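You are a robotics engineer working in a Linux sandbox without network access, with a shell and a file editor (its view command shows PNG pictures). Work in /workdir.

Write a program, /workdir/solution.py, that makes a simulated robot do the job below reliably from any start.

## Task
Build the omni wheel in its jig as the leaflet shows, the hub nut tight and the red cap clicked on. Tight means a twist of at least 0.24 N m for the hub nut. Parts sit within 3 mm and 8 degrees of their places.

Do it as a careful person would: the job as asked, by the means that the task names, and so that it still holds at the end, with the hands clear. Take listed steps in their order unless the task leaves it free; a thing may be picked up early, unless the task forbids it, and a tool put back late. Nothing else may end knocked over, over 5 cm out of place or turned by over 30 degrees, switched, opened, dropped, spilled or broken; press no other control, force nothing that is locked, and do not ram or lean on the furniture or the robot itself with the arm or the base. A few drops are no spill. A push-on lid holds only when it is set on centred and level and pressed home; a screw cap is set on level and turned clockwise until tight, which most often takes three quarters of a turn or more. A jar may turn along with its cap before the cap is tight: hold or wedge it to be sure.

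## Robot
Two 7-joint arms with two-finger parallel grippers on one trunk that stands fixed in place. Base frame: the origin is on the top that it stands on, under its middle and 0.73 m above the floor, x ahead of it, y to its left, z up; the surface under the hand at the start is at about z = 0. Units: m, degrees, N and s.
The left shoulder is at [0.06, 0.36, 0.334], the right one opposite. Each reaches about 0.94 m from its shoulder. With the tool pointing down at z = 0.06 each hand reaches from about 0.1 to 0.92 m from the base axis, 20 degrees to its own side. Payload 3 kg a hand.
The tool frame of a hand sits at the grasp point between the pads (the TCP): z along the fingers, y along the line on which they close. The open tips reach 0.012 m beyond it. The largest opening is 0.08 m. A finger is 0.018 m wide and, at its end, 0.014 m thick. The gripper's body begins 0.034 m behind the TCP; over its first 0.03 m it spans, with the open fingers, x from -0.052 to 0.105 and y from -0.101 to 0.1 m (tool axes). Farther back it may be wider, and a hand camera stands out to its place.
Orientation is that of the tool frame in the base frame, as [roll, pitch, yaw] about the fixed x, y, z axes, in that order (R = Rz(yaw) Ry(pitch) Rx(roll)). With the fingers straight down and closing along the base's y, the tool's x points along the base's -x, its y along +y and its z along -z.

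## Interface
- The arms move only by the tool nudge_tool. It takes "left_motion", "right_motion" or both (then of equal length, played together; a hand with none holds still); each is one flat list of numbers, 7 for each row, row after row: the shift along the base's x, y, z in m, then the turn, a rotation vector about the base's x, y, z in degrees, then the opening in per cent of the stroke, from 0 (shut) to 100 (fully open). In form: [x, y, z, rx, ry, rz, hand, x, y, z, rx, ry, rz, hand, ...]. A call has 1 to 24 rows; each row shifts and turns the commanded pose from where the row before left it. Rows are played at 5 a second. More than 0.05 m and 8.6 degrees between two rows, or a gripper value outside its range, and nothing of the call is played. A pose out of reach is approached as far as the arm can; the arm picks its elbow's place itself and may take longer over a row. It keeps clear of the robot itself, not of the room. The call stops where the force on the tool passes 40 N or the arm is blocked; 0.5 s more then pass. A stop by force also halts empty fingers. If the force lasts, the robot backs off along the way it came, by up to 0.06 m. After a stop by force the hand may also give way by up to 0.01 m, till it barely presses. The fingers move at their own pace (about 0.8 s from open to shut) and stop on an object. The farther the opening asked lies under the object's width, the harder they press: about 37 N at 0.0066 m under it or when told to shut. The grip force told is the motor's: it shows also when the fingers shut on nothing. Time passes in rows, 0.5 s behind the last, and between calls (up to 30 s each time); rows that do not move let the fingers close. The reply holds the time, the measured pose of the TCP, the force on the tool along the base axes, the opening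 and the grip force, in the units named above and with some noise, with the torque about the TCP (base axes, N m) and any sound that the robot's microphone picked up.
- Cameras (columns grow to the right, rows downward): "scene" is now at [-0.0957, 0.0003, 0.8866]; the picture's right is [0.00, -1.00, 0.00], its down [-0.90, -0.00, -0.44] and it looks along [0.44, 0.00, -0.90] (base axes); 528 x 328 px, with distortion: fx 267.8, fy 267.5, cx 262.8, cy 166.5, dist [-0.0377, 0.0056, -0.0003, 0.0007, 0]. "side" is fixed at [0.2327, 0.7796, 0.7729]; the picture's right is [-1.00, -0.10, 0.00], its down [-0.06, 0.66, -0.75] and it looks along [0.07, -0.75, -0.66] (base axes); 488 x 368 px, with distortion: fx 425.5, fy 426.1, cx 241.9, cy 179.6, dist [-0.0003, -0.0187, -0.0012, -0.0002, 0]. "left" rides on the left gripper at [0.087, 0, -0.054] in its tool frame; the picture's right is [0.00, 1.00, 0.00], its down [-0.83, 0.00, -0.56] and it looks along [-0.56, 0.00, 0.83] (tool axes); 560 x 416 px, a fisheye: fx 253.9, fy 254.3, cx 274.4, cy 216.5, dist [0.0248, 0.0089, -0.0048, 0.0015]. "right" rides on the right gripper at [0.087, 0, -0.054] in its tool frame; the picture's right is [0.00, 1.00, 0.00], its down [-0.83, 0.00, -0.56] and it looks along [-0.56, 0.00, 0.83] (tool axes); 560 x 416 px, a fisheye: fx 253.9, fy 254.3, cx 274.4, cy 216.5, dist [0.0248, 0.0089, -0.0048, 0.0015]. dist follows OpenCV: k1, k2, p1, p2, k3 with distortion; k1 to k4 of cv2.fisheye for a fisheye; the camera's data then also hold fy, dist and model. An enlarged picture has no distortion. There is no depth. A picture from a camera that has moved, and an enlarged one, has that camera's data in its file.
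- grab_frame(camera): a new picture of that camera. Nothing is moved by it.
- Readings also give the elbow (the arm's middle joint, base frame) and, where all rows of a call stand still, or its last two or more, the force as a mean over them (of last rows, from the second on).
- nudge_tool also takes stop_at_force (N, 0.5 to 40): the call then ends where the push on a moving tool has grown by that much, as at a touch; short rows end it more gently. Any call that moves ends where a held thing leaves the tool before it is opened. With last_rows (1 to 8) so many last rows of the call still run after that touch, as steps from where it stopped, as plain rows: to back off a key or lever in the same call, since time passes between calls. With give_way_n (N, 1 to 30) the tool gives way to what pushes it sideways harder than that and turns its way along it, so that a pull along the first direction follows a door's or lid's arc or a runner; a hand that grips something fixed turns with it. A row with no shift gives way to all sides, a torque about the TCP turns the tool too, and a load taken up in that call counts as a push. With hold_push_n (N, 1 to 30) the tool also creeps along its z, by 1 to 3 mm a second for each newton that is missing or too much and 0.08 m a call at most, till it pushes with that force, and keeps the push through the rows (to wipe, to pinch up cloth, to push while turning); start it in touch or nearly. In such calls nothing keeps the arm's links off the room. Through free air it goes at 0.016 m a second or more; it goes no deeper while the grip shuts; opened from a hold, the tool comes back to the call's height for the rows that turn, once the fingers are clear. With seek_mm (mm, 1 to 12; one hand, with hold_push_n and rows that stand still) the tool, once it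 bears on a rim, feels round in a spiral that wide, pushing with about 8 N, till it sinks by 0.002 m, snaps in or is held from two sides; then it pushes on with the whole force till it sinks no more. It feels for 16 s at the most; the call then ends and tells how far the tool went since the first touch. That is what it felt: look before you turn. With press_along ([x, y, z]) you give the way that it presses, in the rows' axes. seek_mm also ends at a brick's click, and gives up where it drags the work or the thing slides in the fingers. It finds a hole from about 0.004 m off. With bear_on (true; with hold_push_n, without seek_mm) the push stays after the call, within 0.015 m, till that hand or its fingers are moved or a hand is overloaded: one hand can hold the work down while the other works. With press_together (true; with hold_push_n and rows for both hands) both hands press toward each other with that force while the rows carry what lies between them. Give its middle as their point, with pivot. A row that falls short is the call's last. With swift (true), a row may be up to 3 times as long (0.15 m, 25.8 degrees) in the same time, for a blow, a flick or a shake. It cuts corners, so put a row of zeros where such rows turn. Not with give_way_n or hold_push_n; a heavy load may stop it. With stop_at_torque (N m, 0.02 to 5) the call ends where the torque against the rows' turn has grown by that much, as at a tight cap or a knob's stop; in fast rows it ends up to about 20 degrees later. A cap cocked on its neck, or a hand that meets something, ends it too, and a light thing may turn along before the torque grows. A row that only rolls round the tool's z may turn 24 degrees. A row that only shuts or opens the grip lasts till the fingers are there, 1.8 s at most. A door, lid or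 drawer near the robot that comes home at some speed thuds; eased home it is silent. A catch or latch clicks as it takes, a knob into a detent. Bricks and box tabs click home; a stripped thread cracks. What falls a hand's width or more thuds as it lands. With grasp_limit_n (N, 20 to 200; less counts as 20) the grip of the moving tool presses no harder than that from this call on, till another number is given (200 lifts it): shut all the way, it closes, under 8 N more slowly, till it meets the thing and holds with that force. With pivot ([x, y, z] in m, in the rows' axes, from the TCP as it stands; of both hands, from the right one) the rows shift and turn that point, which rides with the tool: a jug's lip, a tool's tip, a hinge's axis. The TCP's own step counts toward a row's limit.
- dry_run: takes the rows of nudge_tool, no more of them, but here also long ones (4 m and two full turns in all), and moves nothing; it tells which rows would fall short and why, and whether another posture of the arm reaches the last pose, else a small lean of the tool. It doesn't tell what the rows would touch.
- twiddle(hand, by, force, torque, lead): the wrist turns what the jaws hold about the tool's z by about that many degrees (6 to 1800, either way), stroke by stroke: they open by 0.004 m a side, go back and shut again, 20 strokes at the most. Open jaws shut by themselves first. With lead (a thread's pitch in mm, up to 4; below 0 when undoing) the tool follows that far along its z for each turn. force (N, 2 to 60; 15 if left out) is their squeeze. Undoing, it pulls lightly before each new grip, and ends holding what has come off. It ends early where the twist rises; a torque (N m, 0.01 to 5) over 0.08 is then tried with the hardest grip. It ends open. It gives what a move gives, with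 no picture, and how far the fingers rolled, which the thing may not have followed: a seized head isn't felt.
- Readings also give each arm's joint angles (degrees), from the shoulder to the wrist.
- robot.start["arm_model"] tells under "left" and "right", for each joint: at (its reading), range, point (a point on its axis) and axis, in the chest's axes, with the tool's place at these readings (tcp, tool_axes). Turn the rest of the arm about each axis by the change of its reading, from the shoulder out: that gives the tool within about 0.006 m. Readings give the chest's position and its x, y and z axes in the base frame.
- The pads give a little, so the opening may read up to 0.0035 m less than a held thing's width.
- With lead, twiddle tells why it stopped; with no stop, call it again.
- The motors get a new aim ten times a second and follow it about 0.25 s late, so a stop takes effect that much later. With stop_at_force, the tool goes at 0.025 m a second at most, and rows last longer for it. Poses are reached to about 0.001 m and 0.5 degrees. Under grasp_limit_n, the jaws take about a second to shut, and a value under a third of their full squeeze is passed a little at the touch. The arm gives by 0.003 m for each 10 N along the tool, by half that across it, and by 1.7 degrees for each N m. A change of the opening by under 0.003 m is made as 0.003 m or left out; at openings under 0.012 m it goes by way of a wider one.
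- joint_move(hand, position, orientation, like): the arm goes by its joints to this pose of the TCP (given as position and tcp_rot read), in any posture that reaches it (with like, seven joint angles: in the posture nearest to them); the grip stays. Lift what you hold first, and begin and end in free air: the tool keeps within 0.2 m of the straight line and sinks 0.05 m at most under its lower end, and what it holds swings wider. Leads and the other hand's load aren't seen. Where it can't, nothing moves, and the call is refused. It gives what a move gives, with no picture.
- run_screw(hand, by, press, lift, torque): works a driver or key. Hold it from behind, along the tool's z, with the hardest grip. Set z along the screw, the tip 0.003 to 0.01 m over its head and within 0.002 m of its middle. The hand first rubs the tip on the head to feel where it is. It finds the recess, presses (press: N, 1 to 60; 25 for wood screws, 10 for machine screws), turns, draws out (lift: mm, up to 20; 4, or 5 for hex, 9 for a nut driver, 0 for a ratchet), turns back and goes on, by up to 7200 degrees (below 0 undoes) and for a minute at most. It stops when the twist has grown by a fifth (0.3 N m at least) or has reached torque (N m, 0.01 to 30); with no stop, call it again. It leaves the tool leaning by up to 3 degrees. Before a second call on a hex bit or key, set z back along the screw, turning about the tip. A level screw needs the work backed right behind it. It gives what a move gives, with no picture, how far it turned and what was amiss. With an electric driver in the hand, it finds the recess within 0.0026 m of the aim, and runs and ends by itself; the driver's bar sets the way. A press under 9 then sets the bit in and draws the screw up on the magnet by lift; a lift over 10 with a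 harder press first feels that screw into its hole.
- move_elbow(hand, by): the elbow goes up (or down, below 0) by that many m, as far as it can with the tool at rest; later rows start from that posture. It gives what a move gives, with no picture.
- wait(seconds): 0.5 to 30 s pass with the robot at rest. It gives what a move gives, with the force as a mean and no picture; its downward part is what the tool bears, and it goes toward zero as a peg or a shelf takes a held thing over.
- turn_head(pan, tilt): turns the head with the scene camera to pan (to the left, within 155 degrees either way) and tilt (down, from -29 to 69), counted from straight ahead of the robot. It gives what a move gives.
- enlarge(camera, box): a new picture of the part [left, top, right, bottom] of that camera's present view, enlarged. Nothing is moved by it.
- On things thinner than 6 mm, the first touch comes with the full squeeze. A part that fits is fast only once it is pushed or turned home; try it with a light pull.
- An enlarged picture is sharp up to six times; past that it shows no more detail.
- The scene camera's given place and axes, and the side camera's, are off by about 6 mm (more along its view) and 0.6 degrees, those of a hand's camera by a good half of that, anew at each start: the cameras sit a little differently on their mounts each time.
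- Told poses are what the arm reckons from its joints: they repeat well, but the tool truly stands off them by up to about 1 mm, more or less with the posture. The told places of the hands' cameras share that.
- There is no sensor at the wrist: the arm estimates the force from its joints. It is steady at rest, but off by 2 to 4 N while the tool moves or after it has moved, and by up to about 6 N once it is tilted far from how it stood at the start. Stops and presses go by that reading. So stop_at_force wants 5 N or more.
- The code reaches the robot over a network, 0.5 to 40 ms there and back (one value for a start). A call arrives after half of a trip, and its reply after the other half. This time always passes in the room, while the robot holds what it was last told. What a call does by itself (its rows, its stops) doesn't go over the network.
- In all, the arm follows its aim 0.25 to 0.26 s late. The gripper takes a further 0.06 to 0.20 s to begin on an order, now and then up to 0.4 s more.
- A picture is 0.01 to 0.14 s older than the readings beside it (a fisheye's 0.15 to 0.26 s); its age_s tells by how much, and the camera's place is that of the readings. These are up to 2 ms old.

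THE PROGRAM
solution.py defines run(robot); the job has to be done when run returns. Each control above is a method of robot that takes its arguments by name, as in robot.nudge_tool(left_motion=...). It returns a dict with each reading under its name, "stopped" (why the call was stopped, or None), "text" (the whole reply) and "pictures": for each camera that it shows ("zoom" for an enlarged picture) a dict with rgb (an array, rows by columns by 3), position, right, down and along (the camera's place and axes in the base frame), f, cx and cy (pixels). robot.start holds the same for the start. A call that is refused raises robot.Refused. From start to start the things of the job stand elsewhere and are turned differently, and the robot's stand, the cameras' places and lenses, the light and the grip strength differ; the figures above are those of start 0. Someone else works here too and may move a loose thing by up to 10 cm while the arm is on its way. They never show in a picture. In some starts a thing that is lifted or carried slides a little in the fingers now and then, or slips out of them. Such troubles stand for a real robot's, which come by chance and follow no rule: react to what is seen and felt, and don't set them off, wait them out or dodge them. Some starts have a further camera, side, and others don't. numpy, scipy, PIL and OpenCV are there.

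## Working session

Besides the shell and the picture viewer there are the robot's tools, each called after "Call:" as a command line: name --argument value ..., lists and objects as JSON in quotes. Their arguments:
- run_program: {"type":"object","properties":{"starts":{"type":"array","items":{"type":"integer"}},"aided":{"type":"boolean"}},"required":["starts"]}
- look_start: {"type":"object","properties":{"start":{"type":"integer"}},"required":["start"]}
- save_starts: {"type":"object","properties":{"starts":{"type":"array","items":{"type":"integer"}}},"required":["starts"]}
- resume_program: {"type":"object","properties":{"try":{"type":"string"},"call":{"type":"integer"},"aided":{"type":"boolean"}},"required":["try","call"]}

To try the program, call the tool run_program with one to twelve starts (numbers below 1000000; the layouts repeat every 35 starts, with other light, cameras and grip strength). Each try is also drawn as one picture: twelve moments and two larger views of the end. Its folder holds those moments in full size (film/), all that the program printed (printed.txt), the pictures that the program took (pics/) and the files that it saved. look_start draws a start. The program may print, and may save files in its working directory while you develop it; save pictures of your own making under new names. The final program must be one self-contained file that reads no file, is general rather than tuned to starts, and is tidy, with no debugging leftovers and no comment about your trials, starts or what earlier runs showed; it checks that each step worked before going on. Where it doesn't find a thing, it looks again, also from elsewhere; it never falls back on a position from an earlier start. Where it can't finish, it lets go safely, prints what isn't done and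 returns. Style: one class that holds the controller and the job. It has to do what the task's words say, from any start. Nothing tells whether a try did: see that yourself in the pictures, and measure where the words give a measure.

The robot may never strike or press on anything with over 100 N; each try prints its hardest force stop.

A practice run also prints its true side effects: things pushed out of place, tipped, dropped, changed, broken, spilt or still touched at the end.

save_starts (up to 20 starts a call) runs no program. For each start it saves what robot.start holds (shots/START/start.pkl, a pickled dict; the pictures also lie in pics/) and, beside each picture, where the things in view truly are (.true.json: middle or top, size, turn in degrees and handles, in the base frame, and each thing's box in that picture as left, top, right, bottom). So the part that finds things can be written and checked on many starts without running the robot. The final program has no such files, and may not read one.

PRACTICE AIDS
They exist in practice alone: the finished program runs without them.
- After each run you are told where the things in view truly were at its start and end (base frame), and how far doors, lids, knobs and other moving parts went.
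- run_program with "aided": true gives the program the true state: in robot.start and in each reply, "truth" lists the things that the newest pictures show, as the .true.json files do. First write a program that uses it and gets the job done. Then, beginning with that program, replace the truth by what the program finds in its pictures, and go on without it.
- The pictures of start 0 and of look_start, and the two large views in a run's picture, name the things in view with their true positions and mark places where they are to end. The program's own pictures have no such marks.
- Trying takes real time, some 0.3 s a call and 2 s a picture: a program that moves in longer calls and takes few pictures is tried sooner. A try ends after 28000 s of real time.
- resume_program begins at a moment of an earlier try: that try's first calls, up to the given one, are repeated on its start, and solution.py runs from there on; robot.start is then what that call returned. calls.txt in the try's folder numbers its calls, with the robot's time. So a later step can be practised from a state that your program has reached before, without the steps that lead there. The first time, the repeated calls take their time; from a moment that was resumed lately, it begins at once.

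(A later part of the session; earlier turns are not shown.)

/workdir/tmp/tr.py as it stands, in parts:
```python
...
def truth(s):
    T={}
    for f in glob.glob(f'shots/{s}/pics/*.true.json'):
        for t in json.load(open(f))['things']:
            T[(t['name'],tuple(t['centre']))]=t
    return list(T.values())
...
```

```bash
cd /workdir && cat runs/015_start0/log.txt | cut -c1-220; echo; cat runs/015_start3/log.txt | cut -c1-200 | tail -n 130; cat tmp/sub.py tmp/tr.py
```

```text
   6.2       hits leaflet 0.62g(610 -27 -84) 0.49g(600 75 -84) 0.45g(620 -126 -84)
   6.2       hits jig 0.72g(320 -7 0) 0.49g(192 -139 29) 0.44g(210 -171 29)
   6.2       hits rack 0.68g(206 -167 119) 0.50g(219 -191 119) 0.50g(181 -122 119)
   6.2       hits blue cover 0.83b(319 124 76) 0.81y(515 315 71) 0.61b(164 75 38)
   6.2       hits yellow cover 0.87y(515 315 71) 0.59y(258 273 32) 0.59b(164 75 38)
   6.2       hits blue carrier 0.73b(163 75 38) 0.71y(256 271 32) 0.26b(192 51 33)
   6.2       hits yellow carrier 0.77y(256 271 32) 0.27g(-54 -354 8) 0.25g(31 -307 87)
   6.2       hits cap 0.86r(422 -292 0) 0.62g(484 -355 -0) 0.56g(46 272 -0)
   6.2       hits hub 0.68g(277 -364 33) 0.46g(98 -132 10) 0.39g(90 322 46)
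   6.2       hits nut 0.68g(481 -359 0) 0.43g(39 -294 -0) 0.40g(43 272 0)
  26.7    see jig (330.7 1.9 1.0 | -0.2 0.2 0.0) off [11.1 9.2 1 -0.2 0.2 -0.4] score 0.72 cover 1.00
  32.4    see jig (327.1 1.4 0.7 | -0.1 0.1 0.1) off [-3.6 -0.5 0.7 -0.1 0.1 0] score 0.67 cover 1.00
  38.2    see jig (329.6 -1.5 1.7 | 0.1 0.6 -0.1) off [2.5 -3 1.7 0.1 0.6 -0.2] score 0.74 cover 1.00
  43.0    see jig (331.5 0.6 1.2 | -0.1 0.3 -0.1) off [1.9 2.1 1.2 -0.1 0.3 0] score 0.79 cover 1.00
   chi [0.7 1.5 1.6 0.8]
  43.0 calibrated left [1.3 -2.4 -0.2 -0.1 -0 -0] (329.3 0.2 0.0 | 0.0 0.0 -0.0)
  54.6    see jig (330.5 5.3 4.7 | -0.0 0.2 0.1) off [1.2 5 4.7 -0 0.2 0.1] score 0.68 cover 1.00
  60.2    see jig (334.8 0.3 4.7 | 0.1 0.1 0.2) off [4.3 -4.9 4.7 0.1 0.1 0.1] score 0.64 cover 1.00
  66.0    see jig (327.1 -3.3 5.5 | -0.2 0.2 0.1) off [-7.7 -3.6 5.5 -0.2 0.2 -0.1] score 0.76 cover 1.00
  70.7    see jig (326.9 3.7 5.4 | -0.1 0.6 0.1) off [-0.3 6.9 5.4 -0.1 0.6 -0] score 0.74 cover 1.00
   chi [1.1 1.1 1.2 1.1]
  70.7 calibrated right [-0.4 1 6.7 -0 0.1 0.1] (330.4 0.3 0.0 | 0.0 0.0 0.1)
  71.9 dump 0
  71.9 STEP hub
  71.9    options left 0.46
  71.9    options left 0.99 3.15
  71.9    options left 0.71 3.12
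  71.9    options right 0.19 8.64
  71.9    options right 1.02 7.34
  71.9    options right 0.66 7.86
  71.9 pick hub left (286.0 -355.7 70.4 | 180.0 -20.0 -57.0) [70.2 42 2.7 93.4 -15.8 26 -152] 3.12
  76.0 FAILED the left arm has no clear way

 201.2    peck 0 height -0.41 err [-0.1 0.1] [-0.7 -0.4 1]
 204.5    see roller 8 (288.4 -99.7 30.0 | -0.1 0.1 178.8) off [-0.1 -0.3 -0.6 -0 -0 -1] score 0.67 cover 0.41
 205.6 dump 4
 205.6 STEP roller 3 of the blue carrier
 205.6    options left 0.37 1.09
 205.6    options right 5.44 9.75 9.71 9.62 14.20
 205.6 pick roller 7 left (256.6 -282.4 34.3 | -179.9 0.1 86.9) [63.1 39.6 11 98.3 -10.2 43.1 -14] 1.09
 211.5    see rack (293.3 -310.3 -1.1 | 0.1 0.1 86.8) off [0.1 -0.1 -0.1 -0 0 -0.1] score 0.71 cover 0.83
 211.5    see roller 7 (256.9 -281.8 19.2 | 0.1 0.1 86.9) off [0.4 -0.1 0.5 -0 -0 0.1] score 0.82 cover 0.86
 216.7    see roller 7 (256.9 -281.8 19.7 | -0.1 -0.1 -93.0) off [-0.1 0 0.5 0 0 0] score 0.80 cover 0.89
 218.2    gap 36.90 28.40
 220.7 fit roller 7 left (330.1 -142.1 46.1 | 179.9 -0.1 89.9) [61.7 21.4 -0 123.1 -0.2 35.5 -28.3] 0.30
 223.3    see roller 7 (330.4 -142.0 111.1 | -0.0 0.2 -90.1) off [0.4 -0.3 0.4 -0 0 0] score 0.84 cover 0.57
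 223.3    see blue carrier (330.3 -99.9 18.2 | 0.0 -0.1 89.6) off [0.2 0 0.1 0.1 -0 -0.3] score 0.88 cover 0.81
 229.7    peck 0 height -0.72 err [0.3 0] [-0.6 0 2.4]
 233.0    see roller 7 (329.8 -141.7 30.1 | -0.3 0.1 -90.8) off [-0.2 -0.1 -0.5 -0.2 -0 -0.4] score 0.70 cover 0.41
 234.1 dump 5
 234.1 STEP roller 4 of the blue carrier
 234.1    options left 0.30
 234.1    options right 0.49 4.80 4.75 4.66
 234.1 pick roller 3 right (332.7 -286.4 34.1 | -179.9 0.1 86.8) [-20.2 15.4 42.6 147 153.5 -23.9 -41] 4.66
 234.1      via left (330.2 -141.7 160.0 | 180.0 -0.1 89.5)
 249.3    see rack (293.4 -309.7 -0.6 | 0.0 0.1 86.2) off [0.6 -0.1 0.5 -0 -0 -0.6] score 0.75 cover 0.75
 249.3    see roller 3 (333.1 -286.7 19.2 | 0.0 0.1 86.3) off [-0.4 -0 0 -0 0 0.1] score 0.83 cover 0.86
 253.8      stopped: stopped in row 4 (right hand): touch
 254.9    options left 0.58
 254.9    options right 0.91 4.46 4.36 5.49
 254.9 pick roller 2 right (329.7 -338.1 34.7 | -180.0 0.1 86.2) [-33.8 14.1 46 149.4 153.2 -23 -50] 4.36
 258.0    see rack (293.7 -309.5 -0.1 | 0.0 -0.0 86.3) off [0.3 -0.3 0.5 -0 -0.1 0] score 0.79 cover 0.93
 258.0    see roller 2 (330.0 -338.6 19.4 | 0.0 -0.0 86.4) off [-0.7 -0.1 -0.2 0 0 0.1] score 0.83 cover 0.80
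 263.2    see roller 2 (330.1 -339.0 19.7 | -0.0 0.0 -93.6) off [0.4 0.1 0.3 -0 0 0] score 0.76 cover 0.88
 264.7    gap 36.90 28.10
 267.2 fit roller 2 right (372.3 -100.2 46.2 | 179.9 -0.0 179.6) [37.7 0.5 2.1 155.3 0.2 24.2 40] 0.96
 267.2      refused right [-37.4 15.1 50.4 149.7 149.8 -23.6 -46.2] [-12.4 10.2 34.3 151.6 99.9 -7.7 -17.5] it found no way there; nothing moved
 267.2      via right (381.5 -187.7 134.5 | 161.4 -33.0 124.3) (389.0 -100.0 214.6 | 170.5 0.6 174.6)
 267.2      refused right [-37.4 15.1 50.4 149.7 149.8 -23.6 -46.2] [-24.1 4.5 40.7 155.4 113.2 8.1 -16.4] it found no way there; nothing moved
 267.2      via right (473.7 -235.8 220.0 | 159.4 2.7 133.2)
 275.9    see roller 2 (372.2 -99.7 110.8 | -0.0 -0.1 -0.5) off [-0.1 0.5 0.2 -0.1 -0 0] score 0.84 cover 0.59
 275.9    see blue carrier (330.3 -99.4 18.4 | 0.1 -0.0 89.3) off [0.5 -0 0.2 0 0.1 -0.3] score 0.85 cover 0.79
 282.3    peck 0 height -0.78 err [0.3 -0.1] [-0.4 0.2 3.8]
 285.6    see roller 2 (372.0 -99.3 30.3 | -0.1 0.1 0.0) off [-0.3 0.6 -0.6 -0.1 -0 0.8] score 0.72 cover 0.46
 286.7 dump 6
 286.7 STEP blue cover
 286.7    options left 1.29 1.80
 286.7    options right 1.08 1.35
 286.7 pick blue cover right (335.2 50.9 23.5 | 180.0 0.0 178.7) [55.3 18.1 0.8 138.2 -0.7 23.7 58] 1.35
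 286.7      via right (335.2 50.9 160.0 | 180.0 0.0 178.7)
 291.3    see blue cover (335.2 52.8 0.4 | -0.0 0.0 -1.6) off [-0 1.9 0.4 -0 0 -0.3] score 0.89 cover 1.00
 296.2    see blue cover (337.3 50.3 0.5 | -0.0 0.0 -0.8) off [2.2 -2.5 0.1 0 -0 0.8] score 0.15 cover 0.81
 297.7    options left 1.29 1.80
 297.7    options right 1.13 1.22
 297.7 pick blue cover right (335.2 52.9 23.9 | -180.0 -0.0 178.4) [56.1 18.2 0.2 137.9 -0.1 24 58] 1.22
 300.4    see blue cover (334.9 44.7 0.5 | -0.0 0.0 3.5) off [-0.1 -8.2 0.1 0 -0 5.2] score 0.11 cover 1.00
 307.6       hits rack 0.66g(293 -307 86) 0.41g(278 -269 86) 0.40g(218 -302 87)
 307.6       hits blue cover 0.84b(267 76 -3) 0.79y(439 205 37) 0.67y(161 226 26)
 307.6       hits yellow cover 0.85y(440 205 37) 0.68y(161 226 26) 0.33g(-42 -338 5)
 307.6       hits yellow carrier 0.79y(160 225 26) 0.32g(-37 -334 6) 0.31g(26 -319 1)
 307.6       hits cap 0.83r(448 -389 0) 0.75g(148 -243 -0) 0.60g(62 -276 -0)
 307.6       hits nut 0.78g(150 -238 -0) 0.48g(61 274 -0) 0.45g(58 -278 0)
 307.6    options left 1.29 1.87
 307.6    options right 1.33 1.89
 307.6 pick blue cover left (267.3 75.8 23.5 | -180.0 0.0 86.7) [53.9 2.6 0 164.4 -0 13.1 -39.4] 1.87
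 320.4    see blue cover (266.1 77.7 0.2 | -0.0 0.1 -3.0) off [-1.3 1.8 0.2 -0 0.1 0.2] score 0.87 cover 1.00
 325.4    see blue cover (266.2 77.7 0.4 | -0.1 0.0 -93.0) off [-0 0.1 0.2 -0.1 0 0] score 0.83 cover 0.79
 326.6    gap 30.80 28.30
 329.2 fit blue cover left (329.6 -100.3 69.4 | 179.8 -0.2 89.2) [59.7 11.5 -0 130.4 -0.4 38.1 -30.8] 1.06
 329.2      via left (304.9 -14.4 160.0 | -179.9 -0.1 88.0)
 332.7    see blue cover (330.2 -100.6 145.2 | -0.2 0.3 -90.8) off [0.1 0.2 0.5 -0.3 -0 0.1] score 0.77 cover 0.73
 332.7    see hub (330.1 -99.6 8.1 | 0.0 -0.2 90.2) off [0.5 -0.3 0.2 0.2 -0.1 1] score 0.61 cover 0.63
 341.6    peck 0 height 12.05 err [0.2 0.2] [-0.8 -2.1 -1]
 344.8    see blue cover (330.1 -99.7 33.7 | -0.2 0.1 -89.7) off [0.1 -0 0.1 -0.2 -0.1 0.1] score 0.81 cover 0.88
 346.0 dump 7
 346.0 STEP yellow carrier
 346.0    options left 0.46 11.58
 346.0    options right 0.67
 346.0 pick yellow carrier right (206.1 208.4 14.0 | -180.0 -0.0 160.6) [75.6 30 -0 118.8 0 31.2 95] 6.05
 358.2    see yellow carrier (157.3 227.7 0.6 | 0.0 0.0 25.4) off [-1.2 4 0.6 0 0 -0.2] score 0.95 cover 1.00
 363.1    see yellow carrier (157.7 227.7 0.8 | -0.1 0.0 -64.6) off [0.2 0.4 0.2 -0 0 -0] score 0.93 cover 1.00
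 364.8    gap 40.30 27.80
 367.3 set down yellow carrier (240.0 160.0 0.0 | 0.0 0.0 0.0) [68.9 30.9 0 117.1 -0 32 23.9] 0.33
 376.6    options left 0.71 4.56
 376.6    options right 0.66 0.99
 376.6 pick yellow carrier right (240.4 160.1 21.5 | 180.0 0.0 -89.9) [70.9 24.7 -0 126.9 0 28.5 -19.2] 0.99
 380.5    see yellow carrier (240.2 160.1 0.3 | -0.1 -0.1 -0.3) off [-0.2 0 0.3 -0.1 -0.1 -0.4] score 0.92 cover 1.00
 385.5    see yellow carrier (239.8 160.3 0.3 | -0.1 0.1 89.7) off [0.2 0.4 -0.1 -0.1 0.1 -0] score 0.91 cover 0.94
 387.9    gap 57.60 27.70
 390.6 fit yellow carrier right (330.1 -99.8 75.6 | 179.8 0.1 -134.8) [43.9 -11.4 0 160.4 0.4 30.9 -1.6] 0.62
 395.1    see yellow carrier (330.9 -98.4 144.8 | 0.0 0.3 45.3) off [0.8 0.2 -0.2 -0.1 0.3 -0.2] score 0.87 cover 0.82
 395.1    see hub (329.6 -99.3 8.1 | 0.1 -0.2 88.2) off [0.3 0.4 -0 0 -0 -2] score 0.47 cover 0.51
 403.2    peck 0 height 0.17 err [0.4 0.3] [-2.4 -0.5 5.8]
 406.3    see yellow carrier (329.8 -99.3 54.3 | -0.2 0.2 43.6) off [0.2 0.1 0.2 -0.4 0.4 0.4] score 0.89 cover 0.93
 407.6 dump 8
 407.6 STEP roller 1 of the yellow carrier
 407.6    options left 0.59
 407.6    options right 0.13 4.24 4.27
 407.6 pick roller 1 right (325.9 -387.1 35.3 | 180.0 0.0 -93.5) [34.9 13.9 -48.6 150.1 -152.4 -22.9 55] 4.24
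 407.6      via right (329.6 -99.2 160.0 | 179.6 0.4 -136.4)
 418.1    see rack (294.4 -308.8 -1.0 | -0.1 -0.0 86.3) off [-1.8 -1.7 -1 -0.1 -0 -0.2] score 0.59 cover 0.73
 418.1    see roller 1 (327.0 -389.0 19.1 | -0.1 -0.0 86.4) off [0.1 0.2 0.3 -0 0 0.1] score 0.75 cover 0.87
 423.2    see roller 1 (326.7 -388.8 19.7 | -0.1 -0.0 86.6) off [0.3 0.3 0.6 -0 0 0.2] score 0.78 cover 0.90
 424.7    gap 36.90 28.30
 427.1 fit roller 1 right (360.3 -70.3 82.1 | -180.0 0.0 -136.4) [44 -4.1 -0 152.9 -0 31.1 0.4] 0.76
 427.1      refused right [36.4 14.9 -51.4 150.3 -149 -23.4 50.7] [38.9 8.6 -34.3 151.2 -99.3 -5.2 33.9] it found no way there; nothing moved
 427.1      via right (470.7 -188.1 160.0 | -158.9 10.1 -114.9)
 434.8    see roller 1 (359.9 -70.1 147.1 | -0.3 0.1 43.6) off [0.5 0.4 -0 -0.2 -0 -0] score 0.79 cover 0.66
 434.8    see yellow carrier (329.5 -99.4 54.3 | -0.1 0.1 43.6) off [-0.3 0.2 0.2 -0.1 0.1 0] score 0.88 cover 0.95
 441.1    peck 0 height -0.85 err [0.4 -0] [-0.2 2.1 3.2]
 444.2    see roller 1 (360.3 -70.2 66.0 | -0.3 0.1 43.8) off [0.4 -0.2 -0.7 -0.2 0 0.2] score 0.82 cover 0.58
 445.3 dump 9
 445.3 STEP roller 2 of the yellow carrier
 445.3    options left 0.48
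 445.3    options right 0.37 4.43
 445.3 pick roller 3 right (334.0 -285.3 34.3 | -179.9 0.0 -93.7) [50.1 15.3 -41.9 146.8 -154.1 -23.8 79] 4.43
 445.3      via right (513.6 -209.9 229.4 | -165.2 27.3 -142.1)
 454.5    see rack (293.4 -309.3 -0.7 | -0.1 0.1 86.1) off [-0.5 0.9 0.4 -0 0.1 -0.1] score 0.62 cover 0.93
 454.5    see roller 3 (332.7 -284.8 19.1 | -0.1 0.1 86.2) off [1 0.5 -0.1 -0 -0 0] score 0.71 cover 0.81
 459.6    see roller 3 (332.4 -284.7 19.9 | -0.1 0.1 86.3) off [0.1 0.3 0.8 -0 -0 0.1] score 0.77 cover 0.88
 461.4    gap 36.90 28.30
 463.8 fit roller 3 right (300.5 -68.9 82.2 | -179.9 0.1 133.6) [49.3 -10.2 1.2 159.9 0.3 30.4 96.7] 0.85
 463.8      via right (451.2 -207.4 144.1 | -162.0 19.2 -136.8)
 471.6    see roller 3 (301.1 -69.2 147.3 | -0.0 -0.0 -46.1) off [0.7 0.4 0.1 -0.1 -0 0.2] score 0.86 cover 0.57
 471.6    see yellow carrier (329.3 -100.2 54.2 | 0.1 0.2 43.8) off [-0.7 -0.4 -0.1 0.2 0 0.2] score 0.88 cover 0.70
 478.0    peck 0 height -1.12 err [-0.1 -0.1] [0.6 -1.5 3.7]
 481.1    see roller 3 (300.6 -70.6 66.1 | -0.1 0.1 -46.0) off [0.8 -0.2 -0.7 0.1 0 0.2] score 0.78 cover 0.74
 482.2 dump 10
 482.2 STEP roller 3 of the yellow carrier
 482.2    options left 0.64
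 482.2    options right 1.01
 482.2 pick roller 6 left (253.7 -332.6 25.1 | 179.9 -0.1 -3.9) [48.7 54.1 33.8 82.4 -34.1 53.8 -92] 7.02
 486.2 FAILED the left arm has no clear way
def sub(f,*pairs):
    f='/workdir/src/'+f
    s=open(f).read()
    for a,b in zip(pairs[::2],pairs[1::2]):
        assert a in s,(f,a); s=s.replace(a,b)
    open(f,'w').write(s)
def cut(f,a,b,new):
    f='/workdir/src/'+f
    s=open(f).read(); i=s.index(a); j=s.index(b,i+1) if b else len(s)
    open(f,'w').write(s[:i]+new+s[j:])
import json,glob,pickle,numpy as np
def truth(s):
    T={}
    for f in glob.glob(f'shots/{s}/pics/*.true.json'):
        for t in json.load(open(f))['things']:
            T[(t['name'],tuple(t['centre']))]=t
    return list(T.values())
if __name__=='__main__':
  for s in range(35):
    T=truth(s); d=pickle.load(open(f'shots/{s}/start.pkl','rb'))
    o=f'{s:2d} '
    for n in ['wheel hub','roller carrier','carrier cover','hub nut','hub cap','wheel leaflet']:
        for t in T:
            if t['name']==n: o+=f"{n.split()[1][:4]}({t['centre'][0]:.2f},{t['centre'][1]:.2f},{t['yaw']:.0f}) "
    R=[t for t in T if t['name']=='wheel roller']
    c=np.mean([t['centre'] for t in R],0)
    o+=f"R{len(R)}({c[0]:.2f},{c[1]:.2f},{R[0]['yaw']:.0f})"
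    oth=set(t['name'] for t in T)-{'wheel hub','roller carrier','carrier cover','hub nut','hub cap','wheel leaflet','wheel roller'}
    print(o,oth or '')
    #print('    ',d['left_position'],d['right_position'],d['chest position'],d['head pan, tilt'], d['left_tcp_rot'], d['right_tcp_rot'])
```

```bash
cd /workdir && python3 tmp/tr.py; python3 - <<'E'
import sys; sys.path.insert(0,'tmp')
from tr import truth
for t in truth(3): print(t)
E
ls tmp; ls runs
```

```text
 0 hub(0.28,-0.35,-147) carr(0.17,0.08,-142) carr(0.27,0.28,-58) cove(0.33,0.13,-104) cove(0.53,0.32,-109) nut(0.49,-0.35,-76) cap(0.43,-0.28,52) leaf(0.62,-0.02,-85) R8(0.22,-0.16,-61) 
 1 hub(0.45,0.01,-115) carr(0.15,0.10,-43) carr(0.21,0.32,136) cove(0.39,0.26,-55) cove(0.35,0.46,1) nut(0.09,-0.20,-52) cap(0.45,-0.29,114) leaf(0.62,0.15,-84) R8(0.28,-0.12,-93) 
 2 hub(0.74,-0.07,-75) carr(0.19,-0.22,-7) carr(0.01,-0.17,8) cove(0.15,0.01,-173) cove(0.08,0.16,18) nut(0.66,0.10,17) cap(0.33,-0.20,176) leaf(0.42,0.28,-4) R8(0.60,-0.06,4) 
 3 hub(0.30,-0.47,101) carr(0.20,-0.02,-151) carr(0.16,0.23,-154) cove(0.34,0.05,-1) cove(0.44,0.21,127) nut(0.15,-0.24,6) cap(0.45,-0.39,-10) leaf(0.63,-0.12,-87) R8(0.29,-0.31,-93) 
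 4 hub(0.13,-0.24,166) carr(0.18,0.11,-166) carr(0.22,0.25,24) cove(0.34,0.06,-168) cove(0.38,0.21,152) nut(0.16,-0.15,-156) cap(0.41,-0.38,-91) R8(0.30,-0.39,-103) {'roller holder'}
 5 hub(0.45,0.02,-12) carr(0.14,0.11,28) carr(0.27,0.31,12) cove(0.42,0.16,166) cove(0.48,0.39,108) nut(0.44,-0.32,115) cap(0.35,-0.24,115) leaf(0.62,0.07,-85) R8(0.17,-0.09,-87) 
 6 hub(0.11,-0.23,-14) carr(0.23,0.09,83) carr(0.26,0.24,87) cove(0.39,0.03,-89) cove(0.46,0.30,12) nut(0.19,-0.35,-88) cap(0.44,-0.41,-4) leaf(0.58,-0.11,-90) R8(0.33,-0.29,-91) 
 7 hub(0.48,-0.41,-72) carr(0.14,0.01,54) carr(0.38,0.06,176) cove(0.09,0.16,50) cove(0.37,0.24,169) nut(0.47,-0.06,-44) cap(0.44,-0.35,120) leaf(0.65,-0.10,-87) R8(0.31,-0.32,-95) 
 8 hub(0.14,-0.05,13) carr(0.19,0.10,-174) carr(0.04,0.17,24) cove(0.37,0.09,140) cove(0.27,0.32,-128) nut(0.43,-0.07,-150) cap(0.27,-0.50,-43) leaf(0.59,-0.04,-90) R8(0.28,-0.26,-113) 
 9 hub(0.43,-0.22,-108) carr(0.14,0.15,139) carr(0.22,0.50,135) cove(0.36,0.26,146) cove(0.38,0.41,-162) nut(0.36,-0.22,29) cap(0.35,-0.04,-112) leaf(0.61,0.09,-93) R8(0.18,-0.13,-100) 
10 hub(0.43,0.00,73) carr(0.17,0.18,60) carr(0.26,0.39,76) cove(0.34,0.16,-1) cove(0.46,0.33,-95) nut(0.18,0.04,175) cap(0.40,-0.18,33) leaf(0.61,-0.11,-97) R8(0.26,-0.25,-111) 
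11 hub(0.21,-0.06,-22) carr(0.12,0.11,-99) carr(0.13,0.48,94) cove(0.25,0.33,-40) cove(0.37,0.59,104) nut(0.14,-0.20,7) cap(0.57,-0.01,76) leaf(0.56,0.26,-93) R8(0.35,-0.03,-94) 
12 hub(0.40,0.24,-155) carr(0.02,0.50,66) carr(0.28,0.57,87) cove(0.31,0.40,-169) cove(0.44,0.59,-14) nut(0.29,-0.14,43) cap(0.40,-0.06,21) leaf(0.56,0.27,-93) R8(0.17,0.04,-79) 
13 hub(0.41,-0.50,-132) carr(0.40,0.05,57) carr(0.24,0.27,26) cove(0.16,-0.07,169) cove(0.53,0.20,88) nut(0.45,-0.14,-171) cap(0.52,-0.48,175) leaf(0.62,-0.15,-83) R8(0.35,-0.30,-94) 
14 hub(0.55,0.10,-133) carr(0.26,-0.17,164) carr(0.07,-0.12,173) cove(0.44,-0.16,109) cove(0.26,0.08,93) nut(0.55,-0.19,172) cap(0.71,0.02,177) leaf(0.54,0.27,-3) R8(0.70,-0.11,0) 
15 hub(0.44,-0.27,-124) carr(0.17,0.05,121) carr(0.21,0.26,137) cove(0.37,0.18,113) cove(0.52,0.31,102) nut(0.49,-0.05,-115) cap(0.52,-0.26,32) leaf(0.64,-0.01,-93) R8(0.28,-0.21,-67) 
16 hub(0.46,-0.26,80) carr(0.14,-0.06,33) carr(0.21,0.12,-129) cove(0.41,0.10,28) cove(0.61,0.16,-130) nut(0.18,-0.21,-44) cap(0.44,-0.20,96) leaf(0.62,-0.17,-91) R8(0.30,-0.33,-90) 
17 hub(0.15,-0.26,-34) carr(0.14,0.09,16) carr(0.24,0.29,-3) cove(0.40,0.27,169) cove(0.37,0.46,-28) nut(0.45,-0.09,105) cap(0.17,-0.08,73) leaf(0.62,0.04,-98) R8(0.30,-0.10,-95) 
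18 hub(0.43,-0.16,-55) carr(0.18,0.04,-100) carr(0.24,0.40,-152) cove(0.32,0.25,-42) cove(0.49,0.22,12) nut(0.35,0.10,-177) cap(0.33,-0.39,26) leaf(0.61,-0.10,-97) R8(0.30,-0.19,-92) 
19 hub(0.20,-0.04,-26) carr(0.17,0.14,-104) carr(0.29,0.32,-57) cove(0.38,0.16,116) cove(0.53,0.24,-93) nut(0.44,-0.30,149) cap(0.28,-0.41,-173) leaf(0.62,-0.10,-96) R8(0.25,-0.25,-97) 
20 hub(0.45,-0.10,93) carr(0.17,0.14,-61) carr(0.22,0.41,2) cove(0.33,0.26,14) cove(0.38,0.48,-22) nut(0.42,-0.18,-87) cap(0.57,-0.17,-145) leaf(0.61,0.11,-86) R8(0.23,-0.14,-114) 
21 hub(0.45,0.04,-118) carr(0.10,0.12,43) carr(0.19,0.30,-94) cove(0.33,0.16,89) cove(0.48,0.28,21) nut(0.40,-0.14,75) cap(0.46,-0.04,117) leaf(0.60,-0.07,-93) R8(0.24,-0.22,-90) 
22 hub(0.52,-0.46,128) carr(0.11,-0.16,-73) carr(0.13,0.17,114) cove(0.30,0.06,-86) cove(0.44,0.19,-67) cap(0.23,-0.41,-141) leaf(0.61,-0.16,-85) R8(0.35,-0.35,-80) {'roller holder'}
23 hub(0.17,0.10,94) carr(0.28,0.32,5) carr(0.28,0.48,84) cove(0.42,0.25,-95) cove(0.49,0.51,-16) nut(0.39,-0.08,89) cap(0.51,-0.19,106) leaf(0.61,0.15,-91) R8(0.23,-0.16,-114) 
24 hub(0.44,-0.13,-2) carr(0.16,0.07,83) carr(0.15,0.23,-166) cove(0.39,0.17,128) cove(0.44,0.33,138) nut(0.17,-0.05,133) cap(0.27,-0.10,-129) leaf(0.61,-0.10,-82) R8(0.23,-0.26,-80) 
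25 hub(0.07,-0.20,-78) carr(0.09,0.15,-10) carr(0.22,0.35,-18) cove(0.33,0.20,76) cove(0.38,0.38,-105) nut(0.41,0.06,107) cap(0.25,-0.34,-31) leaf(0.57,0.02,-88) R8(0.28,-0.17,-93) 
26 hub(0.57,-0.14,-163) carr(0.19,0.05,83) carr(0.24,0.26,142) cove(0.41,0.26,-152) cove(0.34,0.42,-161) nut(0.31,-0.30,92) cap(0.41,-0.15,-106) leaf(0.62,0.16,-83) R8(0.22,-0.15,-87) 
27 hub(0.14,-0.08,-153) carr(0.24,0.06,7) carr(0.25,0.29,-25) cove(0.39,0.07,-66) cove(0.49,0.29,129) nut(0.47,-0.17,-91) cap(0.50,-0.43,-86) leaf(0.65,-0.11,-89) R8(0.35,-0.37,-104) 
28 hub(0.45,-0.20,25) carr(0.14,0.12,-99) carr(0.20,0.44,87) cove(0.31,0.28,-55) cove(0.45,0.42,2) nut(0.18,0.03,-89) cap(0.23,0.02,-93) leaf(0.58,0.09,-83) R8(0.27,-0.16,-63) 
29 hub(0.41,-0.03,168) carr(0.17,0.10,-61) carr(0.22,0.37,51) cove(0.36,0.19,-75) cove(0.38,0.35,175) nut(0.18,-0.10,19) cap(0.29,-0.12,149) R8(0.29,-0.27,-96) {'second right window handle'}
30 hub(0.36,-0.06,94) carr(0.06,0.14,143) carr(0.28,0.47,130) cove(0.30,0.24,115) cove(0.47,0.38,123) nut(0.17,0.13,96) cap(0.32,-0.35,-117) leaf(0.57,-0.01,-98) R8(0.24,-0.19,-83) 
31 hub(0.47,0.11,-100) carr(0.26,-0.24,68) carr(0.10,-0.19,90) cove(0.47,-0.20,-12) cove(0.13,-0.02,10) nut(0.70,0.10,74) cap(0.53,0.10,-68) leaf(0.45,0.27,-4) R8(0.67,-0.06,-9) 
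32 hub(0.10,-0.21,-134) carr(0.29,0.37,14) carr(0.27,0.52,168) cove(0.10,0.13,-45) cove(0.43,0.43,-70) nut(0.12,-0.05,170) cap(0.31,-0.22,-77) leaf(0.55,0.04,-101) R8(0.29,-0.07,-100) 
33 hub(0.53,-0.24,95) carr(0.12,0.01,-180) carr(0.22,0.30,38) cove(0.38,0.18,-90) cove(0.43,0.35,72) nut(0.43,0.08,-177) cap(0.41,-0.12,16) R8(0.24,-0.18,-109) {'second left window handle'}
34 hub(0.45,0.07,96) carr(0.12,0.14,94) carr(0.24,0.35,124) cove(0.40,0.23,-88) cove(0.41,0.38,-28) nut(0.21,0.11,8) cap(0.36,-0.32,83) leaf(0.61,-0.04,-91) R8(0.22,-0.22,-113) 
{'name': 'wheel hub', 'centre': [0.303, -0.471, 0.046], 'size': [0.036, 0.036, 0.092], 'yaw': 101.0, 'tilt': 0, 'foot_top_z': [0.0, 0.092]}
{'name': 'roller carrier', 'centre': [0.196, -0.02, 0.008], 'size': [0.098, 0.098, 0.016], 'yaw': -151.0, 'tilt': 0, 'foot_top_z': [0.0, 0.016]}
{'name': 'wheel roller', 'centre': [0.259, -0.23, 0.02], 'size': [0.024, 0.022, 0.049], 'yaw': -93.0, 'tilt': 90, 'foot_top_z': [0.007, 0.033]}
{'name': 'wheel roller', 'centre': [0.256, -0.282, 0.02], 'size': [0.024, 0.022, 0.049], 'yaw': -93.0, 'tilt': 90, 'foot_top_z': [0.007, 0.033]}
{'name': 'wheel roller', 'centre': [0.254, -0.334, 0.02], 'size': [0.024, 0.022, 0.049], 'yaw': -93.0, 'tilt': 90, 'foot_top_z': [0.007, 0.033]}
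{'name': 'wheel roller', 'centre': [0.251, -0.386, 0.02], 'size': [0.024, 0.022, 0.049], 'yaw': -93.0, 'tilt': 90, 'foot_top_z': [0.007, 0.033]}
{'name': 'carrier cover', 'centre': [0.335, 0.052, 0.01], 'size': [0.098, 0.098, 0.02], 'yaw': -1.0, 'tilt': 0, 'foot_top_z': [0.0, 0.021], 'box': [294, -83, 397, -8]}
{'name': 'roller carrier', 'centre': [0.158, 0.227, 0.008], 'size': [0.098, 0.098, 0.016], 'yaw': -154.0, 'tilt': 0, 'foot_top_z': [0.0, 0.016]}
{'name': 'wheel roller', 'centre': [0.335, -0.234, 0.02], 'size': [0.024, 0.022, 0.049], 'yaw': -93.0, 'tilt': 90, 'foot_top_z': [0.007, 0.033], 'box': [87, -58, 137, -7]}
{'name': 'wheel roller', 'centre': [0.332, -0.286, 0.02], 'size': [0.024, 0.022, 0.049], 'yaw': -93.0, 'tilt': 90, 'foot_top_z': [0.007, 0.033], 'box': [55, -50, 107, 5]}
{'name': 'wheel roller', 'centre': [0.329, -0.338, 0.02], 'size': [0.024, 0.022, 0.049], 'yaw': -93.0, 'tilt': 90, 'foot_top_z': [0.007, 0.033], 'box': [28, -41, 82, 17]}
{'name': 'wheel roller', 'centre': [0.326, -0.39, 0.02], 'size': [0.024, 0.022, 0.049], 'yaw': -93.0, 'tilt': 90, 'foot_top_z': [0.007, 0.033], 'box': [16, -26, 56, 23]}
{'name': 'carrier cover', 'centre': [0.44, 0.208, 0.01], 'size': [0.098, 0.098, 0.02], 'yaw': 127.0, 'tilt': 0, 'foot_top_z': [0.0, 0.021], 'box': [394, -10, 486, 90]}
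{'name': 'hub nut', 'centre': [0.148, -0.24, 0.011], 'size': [0.036, 0.036, 0.021], 'yaw': 6.0, 'tilt': 0, 'foot_top_z': [0.0, 0.021]}
{'name': 'hub cap', 'centre': [0.451, -0.394, 0.007], 'size': [0.026, 0.026, 0.014], 'yaw': -10.0, 'tilt': 0, 'foot_top_z': [0.0, 0.014], 'box': [33, 58, 57, 85]}
{'name': 'wheel leaflet', 'centre': [0.626, -0.117, 0.133], 'size': [0.42, 0.193, 0.265], 'yaw': -87.0, 'tilt': 0, 'foot_top_z': [0.0, 0.265], 'box': [15, 92, 428, 347]}
a.png
b.png
c.png
cal.pkl
d.png
d1.py
d2.py
ds.py
geo1.py
geo2.py
geo3.py
geo4.py
geo5.py
geo6.py
h1.py
h2.py
h3.py
h4.py
h5.py
lk.py
m0.png
m1.png
m2.png
ml.py
mm.py
mont.py
mount.pkl
sub.py
t1.py
tr.py
v.pkl
003_start0
004_start0
005_start0
006_start0
007_start0
008_start0
009_start0
009_start12
009_start2
010_start39
010_start43
010_start44
010_start46
010_start49
010_start51
010_start57
010_start60
010_start66
011_start0
012_start0
013_start0
014_start0
015_start0
015_start3
```

```bash
cd /workdir && python3 build.py && cat build.py
```

```text
1381 lines
import sys,glob,re
src='\n\n'.join(open(f).read().rstrip('\n')+'\n' for f in sorted(glob.glob('/workdir/src/[a-z]_*.py')))
if 'final' in sys.argv:
    src='\n'.join(l for l in src.split('\n') if not l.endswith('#DBG'))
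    src=re.sub(r'\n{3,}(?= )','\n\n',src); src=re.sub(r'\n{4,}','\n\n\n',src)
open('/workdir/solution.py','w').write(src); compile(src,'solution.py','exec'); print(len(src.split('\n')),'lines')
```

Call:
run_program --starts '[26]'

```text
start 26: the program ran to its end; ended at 764 s after 476 calls; force stops 0; side effects: none; picture: runs/016_start26/film.png
truly, at the start (base frame, m): wheel hub middle [0.575, -0.137, 0.046], turned -163.0 degrees; roller carrier middle [0.186, 0.053, 0.008], turned 83.0 degrees; wheel roller middle [0.174, -0.07, 0.02], turned -87.0 degrees; wheel roller middle [0.176, -0.121, 0.02], turned -87.0 degrees; wheel roller middle [0.179, -0.173, 0.02], turned -87.0 degrees; wheel roller middle [0.181, -0.225, 0.02], turned -87.0 degrees; carrier cover middle [0.406, 0.259, 0.01], turned -152.0 degrees; roller carrier middle [0.238, 0.256, 0.008], turned 142.0 degrees; wheel roller middle [0.25, -0.066, 0.02], turned -87.0 degrees; wheel roller middle [0.252, -0.118, 0.02], turned -87.0 degrees; wheel roller middle [0.255, -0.17, 0.02], turned -87.0 degrees; wheel roller middle [0.257, -0.222, 0.02], turned -87.0 degrees; carrier cover middle [0.339, 0.419, 0.01], turned -161.0 degrees; hub nut middle [0.313, -0.296, 0.011], turned 92.0 degrees; hub cap middle [0.41, -0.152, 0.007], turned -106.0 degrees; wheel leaflet middle [0.623, 0.161, 0.133], turned -83.0 degrees
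truly, at the end (base frame, m): wheel hub middle [0.33, 0.1, 0.054], turned -90.0 degrees; roller carrier middle [0.33, 0.099, 0.026], turned 90.0 degrees; wheel roller middle [0.329, 0.141, 0.031], turned -90.0 degrees; wheel roller middle [0.302, 0.07, 0.066], turned -134.0 degrees; wheel roller middle [0.36, 0.071, 0.066], turned -45.0 degrees; wheel roller middle [0.36, 0.13, 0.066], turned -134.0 degrees; carrier cover middle [0.33, 0.1, 0.044], turned -180.0 degrees; roller carrier middle [0.33, 0.1, 0.062], turned 135.0 degrees; wheel roller middle [0.372, 0.1, 0.031], turned -180.0 degrees; wheel roller middle [0.288, 0.099, 0.031], turned -180.0 degrees; wheel roller middle [0.33, 0.058, 0.031], turned -90.0 degrees; wheel roller middle [0.301, 0.129, 0.066], turned -44.0 degrees; carrier cover middle [0.33, 0.1, 0.08], turned -45.0 degrees; hub nut middle [0.33, 0.1, 0.1], turned 100.0 degrees; hub cap middle [0.33, 0.1, 0.11], turned -105.0 degrees
The wheel is built.
```

```bash
cd /workdir && sed -n '/STEP yellow cover/,$p' runs/016_start26/log.txt | cut -c1-900; grep -c . runs/016_start26/log.txt; grep -n "NOT SEATED\|LOST\|peck [1-9]" runs/016_start26/log.txt
```

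```text
 450.7 STEP yellow cover
 450.7    options left 0.16 3.78
 450.7    options right 0.48
 450.7 pick yellow cover left (339.1 422.1 23.5 | -180.0 0.0 -71.1) [18.1 16.9 -38.1 146.4 -152 -22.5 -116] 3.78
 459.4    see yellow cover (339.5 419.1 -0.1 | 0.0 0.0 18.6) off [-0.6 -2.9 -0.1 0 0 -0.3] score 0.90 cover 1.00
 464.3    see yellow cover (339.7 419.1 -0.3 | 0.0 -0.0 108.5) off [-0.1 -0.2 -0.1 0 -0 -0] score 0.86 cover 0.79
 465.6    gap 31.20 33.00
 468.1 fit yellow cover left (330.4 99.5 92.8 | 179.9 0.0 45.4) [43.9 -11.7 0 160.3 0.1 31.2 -90.7] 0.78
 475.7    see yellow cover (330.0 100.0 144.8 | 0.0 -0.2 -135.0) off [-0.6 0 -0.3 0 0 -0.3] score 0.78 cover 0.74
 475.7    see hub (330.3 100.1 7.8 | -0.1 -0.0 1.1) off [-0.2 0.8 -0.1 0 0 0.8] score 0.50 cover 0.43
 482.3    peck 0 height -0.03 err [0.4 -0.2] [-0.2 1 4.2]
 485.4    see yellow cover (330.1 99.9 69.3 | 0.0 -0.1 -133.9) off [0.3 0.1 0 -0.1 -0 0] score 0.84 cover 0.95
 486.7 dump 13
 486.7 STEP nut
 486.7    options left 0.09 0.64
 486.7    options right 0.45 4.22
 486.7 pick nut left (313.6 -297.5 14.0 | -180.0 0.0 30.5) [68.9 46.4 0 88.3 -0 45.3 -80.6] 0.64
 494.0    see nut (313.1 -295.5 -0.2 | -0.0 -0.0 0.5) off [-0.5 2 -0.2 -0 -0 -0] score 0.83 cover 1.00
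 498.9    see nut (313.2 -295.7 0.2 | 0.0 -0.0 -149.5) off [-0 0.3 0.3 0 -0 0] score 0.84 cover 1.00
 500.4    gap 35.00 32.90
 502.9 fit nut left (330.2 100.3 103.8 | 179.9 0.1 61.1) [43.9 -9.2 -0 160.7 0.1 28.3 -75.1] 0.40
 508.4    see nut (329.9 100.2 139.8 | 0.1 -0.2 -118.7) off [0.3 0 0.2 0.1 -0.2 0] score 0.77 cover 1.00
 508.4    see hub (330.0 100.1 7.7 | -0.1 -0.0 0.9) off [-0.3 -0 -0.1 -0 -0 -0.2] score 0.67 cover 0.27
 512.4    peck 0 height 8.94 err [-0.1 -0.2] [-0.6 1.1 -0.1]
 564.2 twiddle 6.24  0.0
left_joint angles: [31.1, -0.6, 12.8, 161.3, -1.3, 18.5, -73.6]
left_elbow: [0.117, 0.304, 0.6508]
right_position: [0.3759, -0.3592, 0.4229]
right_tcp_rot: [180.0, -0.1, 180.0]
right_force: [0.0, 0.0, -0.4]
right_mean force: [0.04, 0.07, -0.35]
right_ft_torque: [-0.01, -0.02, 0.17]
right_finger_gap: 0.0733
right_gripper_force: 0.0
right_joint angles: [0.1, -44.9, 0.1, 145.0, 0.0, 80.0, 0.2]
right_elbow: [-0.1051, -0.36, 0.6161]
chest position: [-0.0001, -0.0, 0.334]
chest axes: [[1.0, 0.0, 0.0], [0.0, 1.0, 0.0], [0.0, 0.0, 1.0]]
head pan, tilt: [0.1, 64.1]
fingers rolled: 720.0
strokes: 6
 616.1 twiddle 3.64  0.0
left_joint angles: [25.0, -0.1, 18.8, 161.6, -2.9, 17.2, -72.6]
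left_elbow: [0.119, 0.303, 0.6501]
right_position: [0.3759, -0.3592, 0.4229]
right_tcp_rot: [180.0, -0.1, 180.0]
right_force: [0.0, 0.2, -0.3]
right_mean force: [0.05, 0.15, -0.24]
right_ft_torque: [-0.01, -0.02, 0.17]
right_finger_gap: 0.0733
right_gripper_force: 0.0
right_joint angles: [0.1, -44.9, 0.1, 145.0, 0.0, 80.0, 0.2]
right_elbow: [-0.1051, -0.36, 0.6161]
chest position: [-0.0001, -0.0, 0.334]
chest axes: [[1.0, 0.0, 0.0], [0.0, 1.0, 0.0], [0.0, 0.0, 1.0]]
head pan, tilt: [0.1, 64.1]
fingers rolled: 720.0
strokes: 6
 668.6 twiddle 2.04 orce: 0.0
left_joint angles: [22.8, 0.0, 20.9, 162.2, -3.7, 15.8, -72.2]
left_elbow: [0.12, 0.303, 0.65]
right_position: [0.3759, -0.3592, 0.4229]
right_tcp_rot: [180.0, -0.1, 180.0]
right_force: [0.0, 0.2, -0.3]
right_mean force: [0.06, 0.2, -0.34]
right_ft_torque: [-0.02, -0.03, 0.18]
right_finger_gap: 0.0733
right_gripper_force: 0.0
right_joint angles: [0.1, -44.9, 0.1, 145.0, 0.0, 80.0, 0.2]
right_elbow: [-0.1051, -0.36, 0.6161]
chest position: [-0.0001, -0.0, 0.334]
chest axes: [[1.0, 0.0, 0.0], [0.0, 1.0, 0.0], [0.0, 0.0, 1.0]]
head pan, tilt: [0.1, 64.1]
fingers rolled: 720.0
strokes: 6
 682.3      stopped: the twist at the wrist rose to the torque asked for
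 682.3 twiddle 2.04 .1, -108.5]
left_elbow: [0.12, 0.303, 0.65]
right_position: [0.3759, -0.3592, 0.4229]
right_tcp_rot: [180.0, -0.1, 180.0]
right_force: [0.0, 0.2, -0.3]
right_mean force: [0.02, 0.25, -0.33]
right_ft_torque: [-0.02, -0.01, 0.18]
right_finger_gap: 0.0733
right_gripper_force: 0.1
right_joint angles: [0.1, -44.9, 0.1, 145.0, 0.0, 80.0, 0.2]
right_elbow: [-0.1051, -0.36, 0.6161]
chest position: [-0.0001, -0.0, 0.334]
chest axes: [[1.0, 0.0, 0.0], [0.0, 1.0, 0.0], [0.0, 0.0, 1.0]]
head pan, tilt: [0.1, 64.1]
fingers rolled: 21.0
strokes: 2
stopped: the twist at the wrist rose to the torque asked for
 709.3      stopped: the twist at the wrist rose to the torque asked for
 709.3 twiddle 1.44 , -21.9]
left_elbow: [0.1211, 0.3022, 0.6499]
right_position: [0.3759, -0.3592, 0.4229]
right_tcp_rot: [180.0, -0.1, 180.0]
right_force: [0.1, 0.3, -0.3]
right_mean force: [0.11, 0.27, -0.32]
right_ft_torque: [-0.02, 0.0, 0.19]
right_finger_gap: 0.0733
right_gripper_force: 0.0
right_joint angles: [0.1, -44.9, 0.1, 145.0, 0.0, 80.0, 0.2]
right_elbow: [-0.1051, -0.36, 0.6161]
chest position: [-0.0001, -0.0, 0.334]
chest axes: [[1.0, 0.0, 0.0], [0.0, 1.0, 0.0], [0.0, 0.0, 1.0]]
head pan, tilt: [0.1, 64.1]
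fingers rolled: 92.0
strokes: 3
stopped: the twist at the wrist rose to the torque asked for
 725.5      stopped: the twist at the wrist rose to the torque asked for
 725.5 twiddle 1.14  -23.6]
left_elbow: [0.1211, 0.3022, 0.6499]
right_position: [0.3759, -0.3592, 0.4229]
right_tcp_rot: [180.0, -0.1, 180.0]
right_force: [0.1, 0.3, -0.4]
right_mean force: [0.13, 0.24, -0.34]
right_ft_torque: [-0.02, 0.01, 0.18]
right_finger_gap: 0.0733
right_gripper_force: 0.0
right_joint angles: [0.1, -44.9, 0.1, 145.0, 0.0, 80.0, 0.2]
right_elbow: [-0.1051, -0.36, 0.6161]
chest position: [-0.0001, -0.0, 0.334]
chest axes: [[1.0, 0.0, 0.0], [0.0, 1.0, 0.0], [0.0, 0.0, 1.0]]
head pan, tilt: [0.1, 64.1]
fingers rolled: 56.0
strokes: 2
stopped: the twist at the wrist rose to the torque asked for
 730.1    see nut (329.6 100.1 89.4 | 0.1 -0.0 -118.7) off [0.3 -0.2 -0.3 -0 0.1 -0] score 0.72 cover 1.00
 731.2 dump 14
 731.2 STEP cap
 731.2    options left 0.12 0.53
 731.2    options right 0.44 0.81
 731.2 pick cap left (411.1 -153.6 15.0 | -180.0 0.0 60.5) [55.6 34.2 -0 110.7 0 35.1 -63.9] 0.53
 736.6    see cap (409.9 -152.0 -0.4 | 0.0 -0.0 0.5) off [-1.2 1.6 -0.4 0 -0 -0] score 0.85 cover 1.00
 741.5    see cap (409.6 -151.8 -0.2 | 0.0 -0.0 -119.5) off [-0.1 -0.4 0.2 0 -0 -0] score 0.72 cover 1.00
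 742.7    gap 24.70 33.50
 745.1 fit cap left (329.6 100.1 117.7 | 180.0 0.0 61.3) [43.9 -9.9 -0 160.7 -0 29.2 -74.8] 0.28
 749.3    see cap (328.7 99.6 143.0 | 0.2 -0.6 -118.7) off [0.7 0.1 0.2 0.2 -0.6 -0] score 0.76 cover 0.76
 749.3    see nut (329.5 100.2 89.7 | 0.0 -0.0 -118.7) off [-0 -0.1 -0 0 -0 -0] score 0.73 cover 1.00
 753.0    peck 0 height 6.28 err [0.1 0.1] [-0.4 0.1 0]
 757.0      SOUND heard: snap
 757.0      off aim (329.8 100.5 107.6 | -179.9 -0.6 61.3) (330.5 100.1 117.0 | 180.0 -0.2 61.2) turn about the tool's z of: [130.0, -190.0]
chest position: [-0.0002, -0.0, 0.334]
chest axes: [[1.0, 0.0, 0.0003], [0.0, 1.0, 0.0001], [-0.0003, -0.0001, 1.0]]
head pan, tilt: [0.1, 64.1]
heard: snap
 757.0 press -0.62 time: 757.0
left_position: [0.3305, 0.1001, 0.117]
left_tcp_rot: [180.0, -0.2, 61.2]
left_force: [-4.8, 4.6, 27.3]
left_ft_torque: [0.01, 0.15, -0.24]
left_finger_gap: 0.0247
left_gripper_force: 33.1
left_joint angles: [44.1, -1.9, -0.3, 160.8, -0.6, 21.1, -74.3]
left_elbow: [0.1119, 0.3102, 0.6531]
right_position: [0.3758, -0.3593, 0.423]
right_tcp_rot: [180.0, 0.0, 180.0]
right_force: [-0.3, 0.5, -0.7]
right_ft_torque: [-0.04, -0.09, 0.19]
right_finger_gap: 0.0733
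right_gripper_force: 0.1
right_joint angles: [0.1, -44.9, 0.1, 145.0, 0.0, 80.0, 0.2]
right_elbow: [-0.1052, -0.3601, 0.6159]
left joints allow a turn about the tool's z of: [130.0, -190.0]
chest position: [-0.0002, -0.0, 0.334]
chest axes: [[1.0, 0.0, 0.0003], [0.0, 1.0, 0.0001], [-0.0003, -0.0001, 1.0]]
head pan, tilt: [0.1, 64.1]
heard: snap
 760.1      off aim (329.8 100.5 167.6 | -179.9 -0.6 61.3) (329.3 100.9 157.9 | -179.7 -1.1 61.2) 6159]
left joints allow a turn about the tool's z of: [140.0, -200.0]
chest position: [-0.0001, -0.0, 0.334]
chest axes: [[1.0, 0.0, 0.0], [0.0, 1.0, 0.0], [0.0, 0.0, 1.0]]
head pan, tilt: [0.1, 64.1]
 761.1    see cap (330.0 99.8 102.2 | 0.3 0.1 -118.7) off [0.1 0.6 -0.4 0.3 0.2 -0] score 0.84 cover 1.00
381
```

View /workdir/runs/016_start26/film.png

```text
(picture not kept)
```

```bash
cd /workdir && grep -n "486\.\|51[0-9]\.\|731\." runs/016_start26/calls.txt | cut -c1-200; ls runs/016_start26/*.pkl | grep state
```

```text
414:414 486.7 s wait
436:436 511.3 s nudge_tool
437:437 512.4 s nudge_tool
448:448 731.2 s wait
runs/016_start26/state_128.7.pkl
runs/016_start26/state_159.7.pkl
runs/016_start26/state_191.0.pkl
runs/016_start26/state_228.7.pkl
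runs/016_start26/state_258.3.pkl
runs/016_start26/state_289.1.pkl
runs/016_start26/state_325.5.pkl
runs/016_start26/state_362.7.pkl
runs/016_start26/state_392.4.pkl
runs/016_start26/state_420.3.pkl
runs/016_start26/state_450.7.pkl
runs/016_start26/state_486.7.pkl
runs/016_start26/state_69.2.pkl
runs/016_start26/state_731.2.pkl
runs/016_start26/state_98.6.pkl
```

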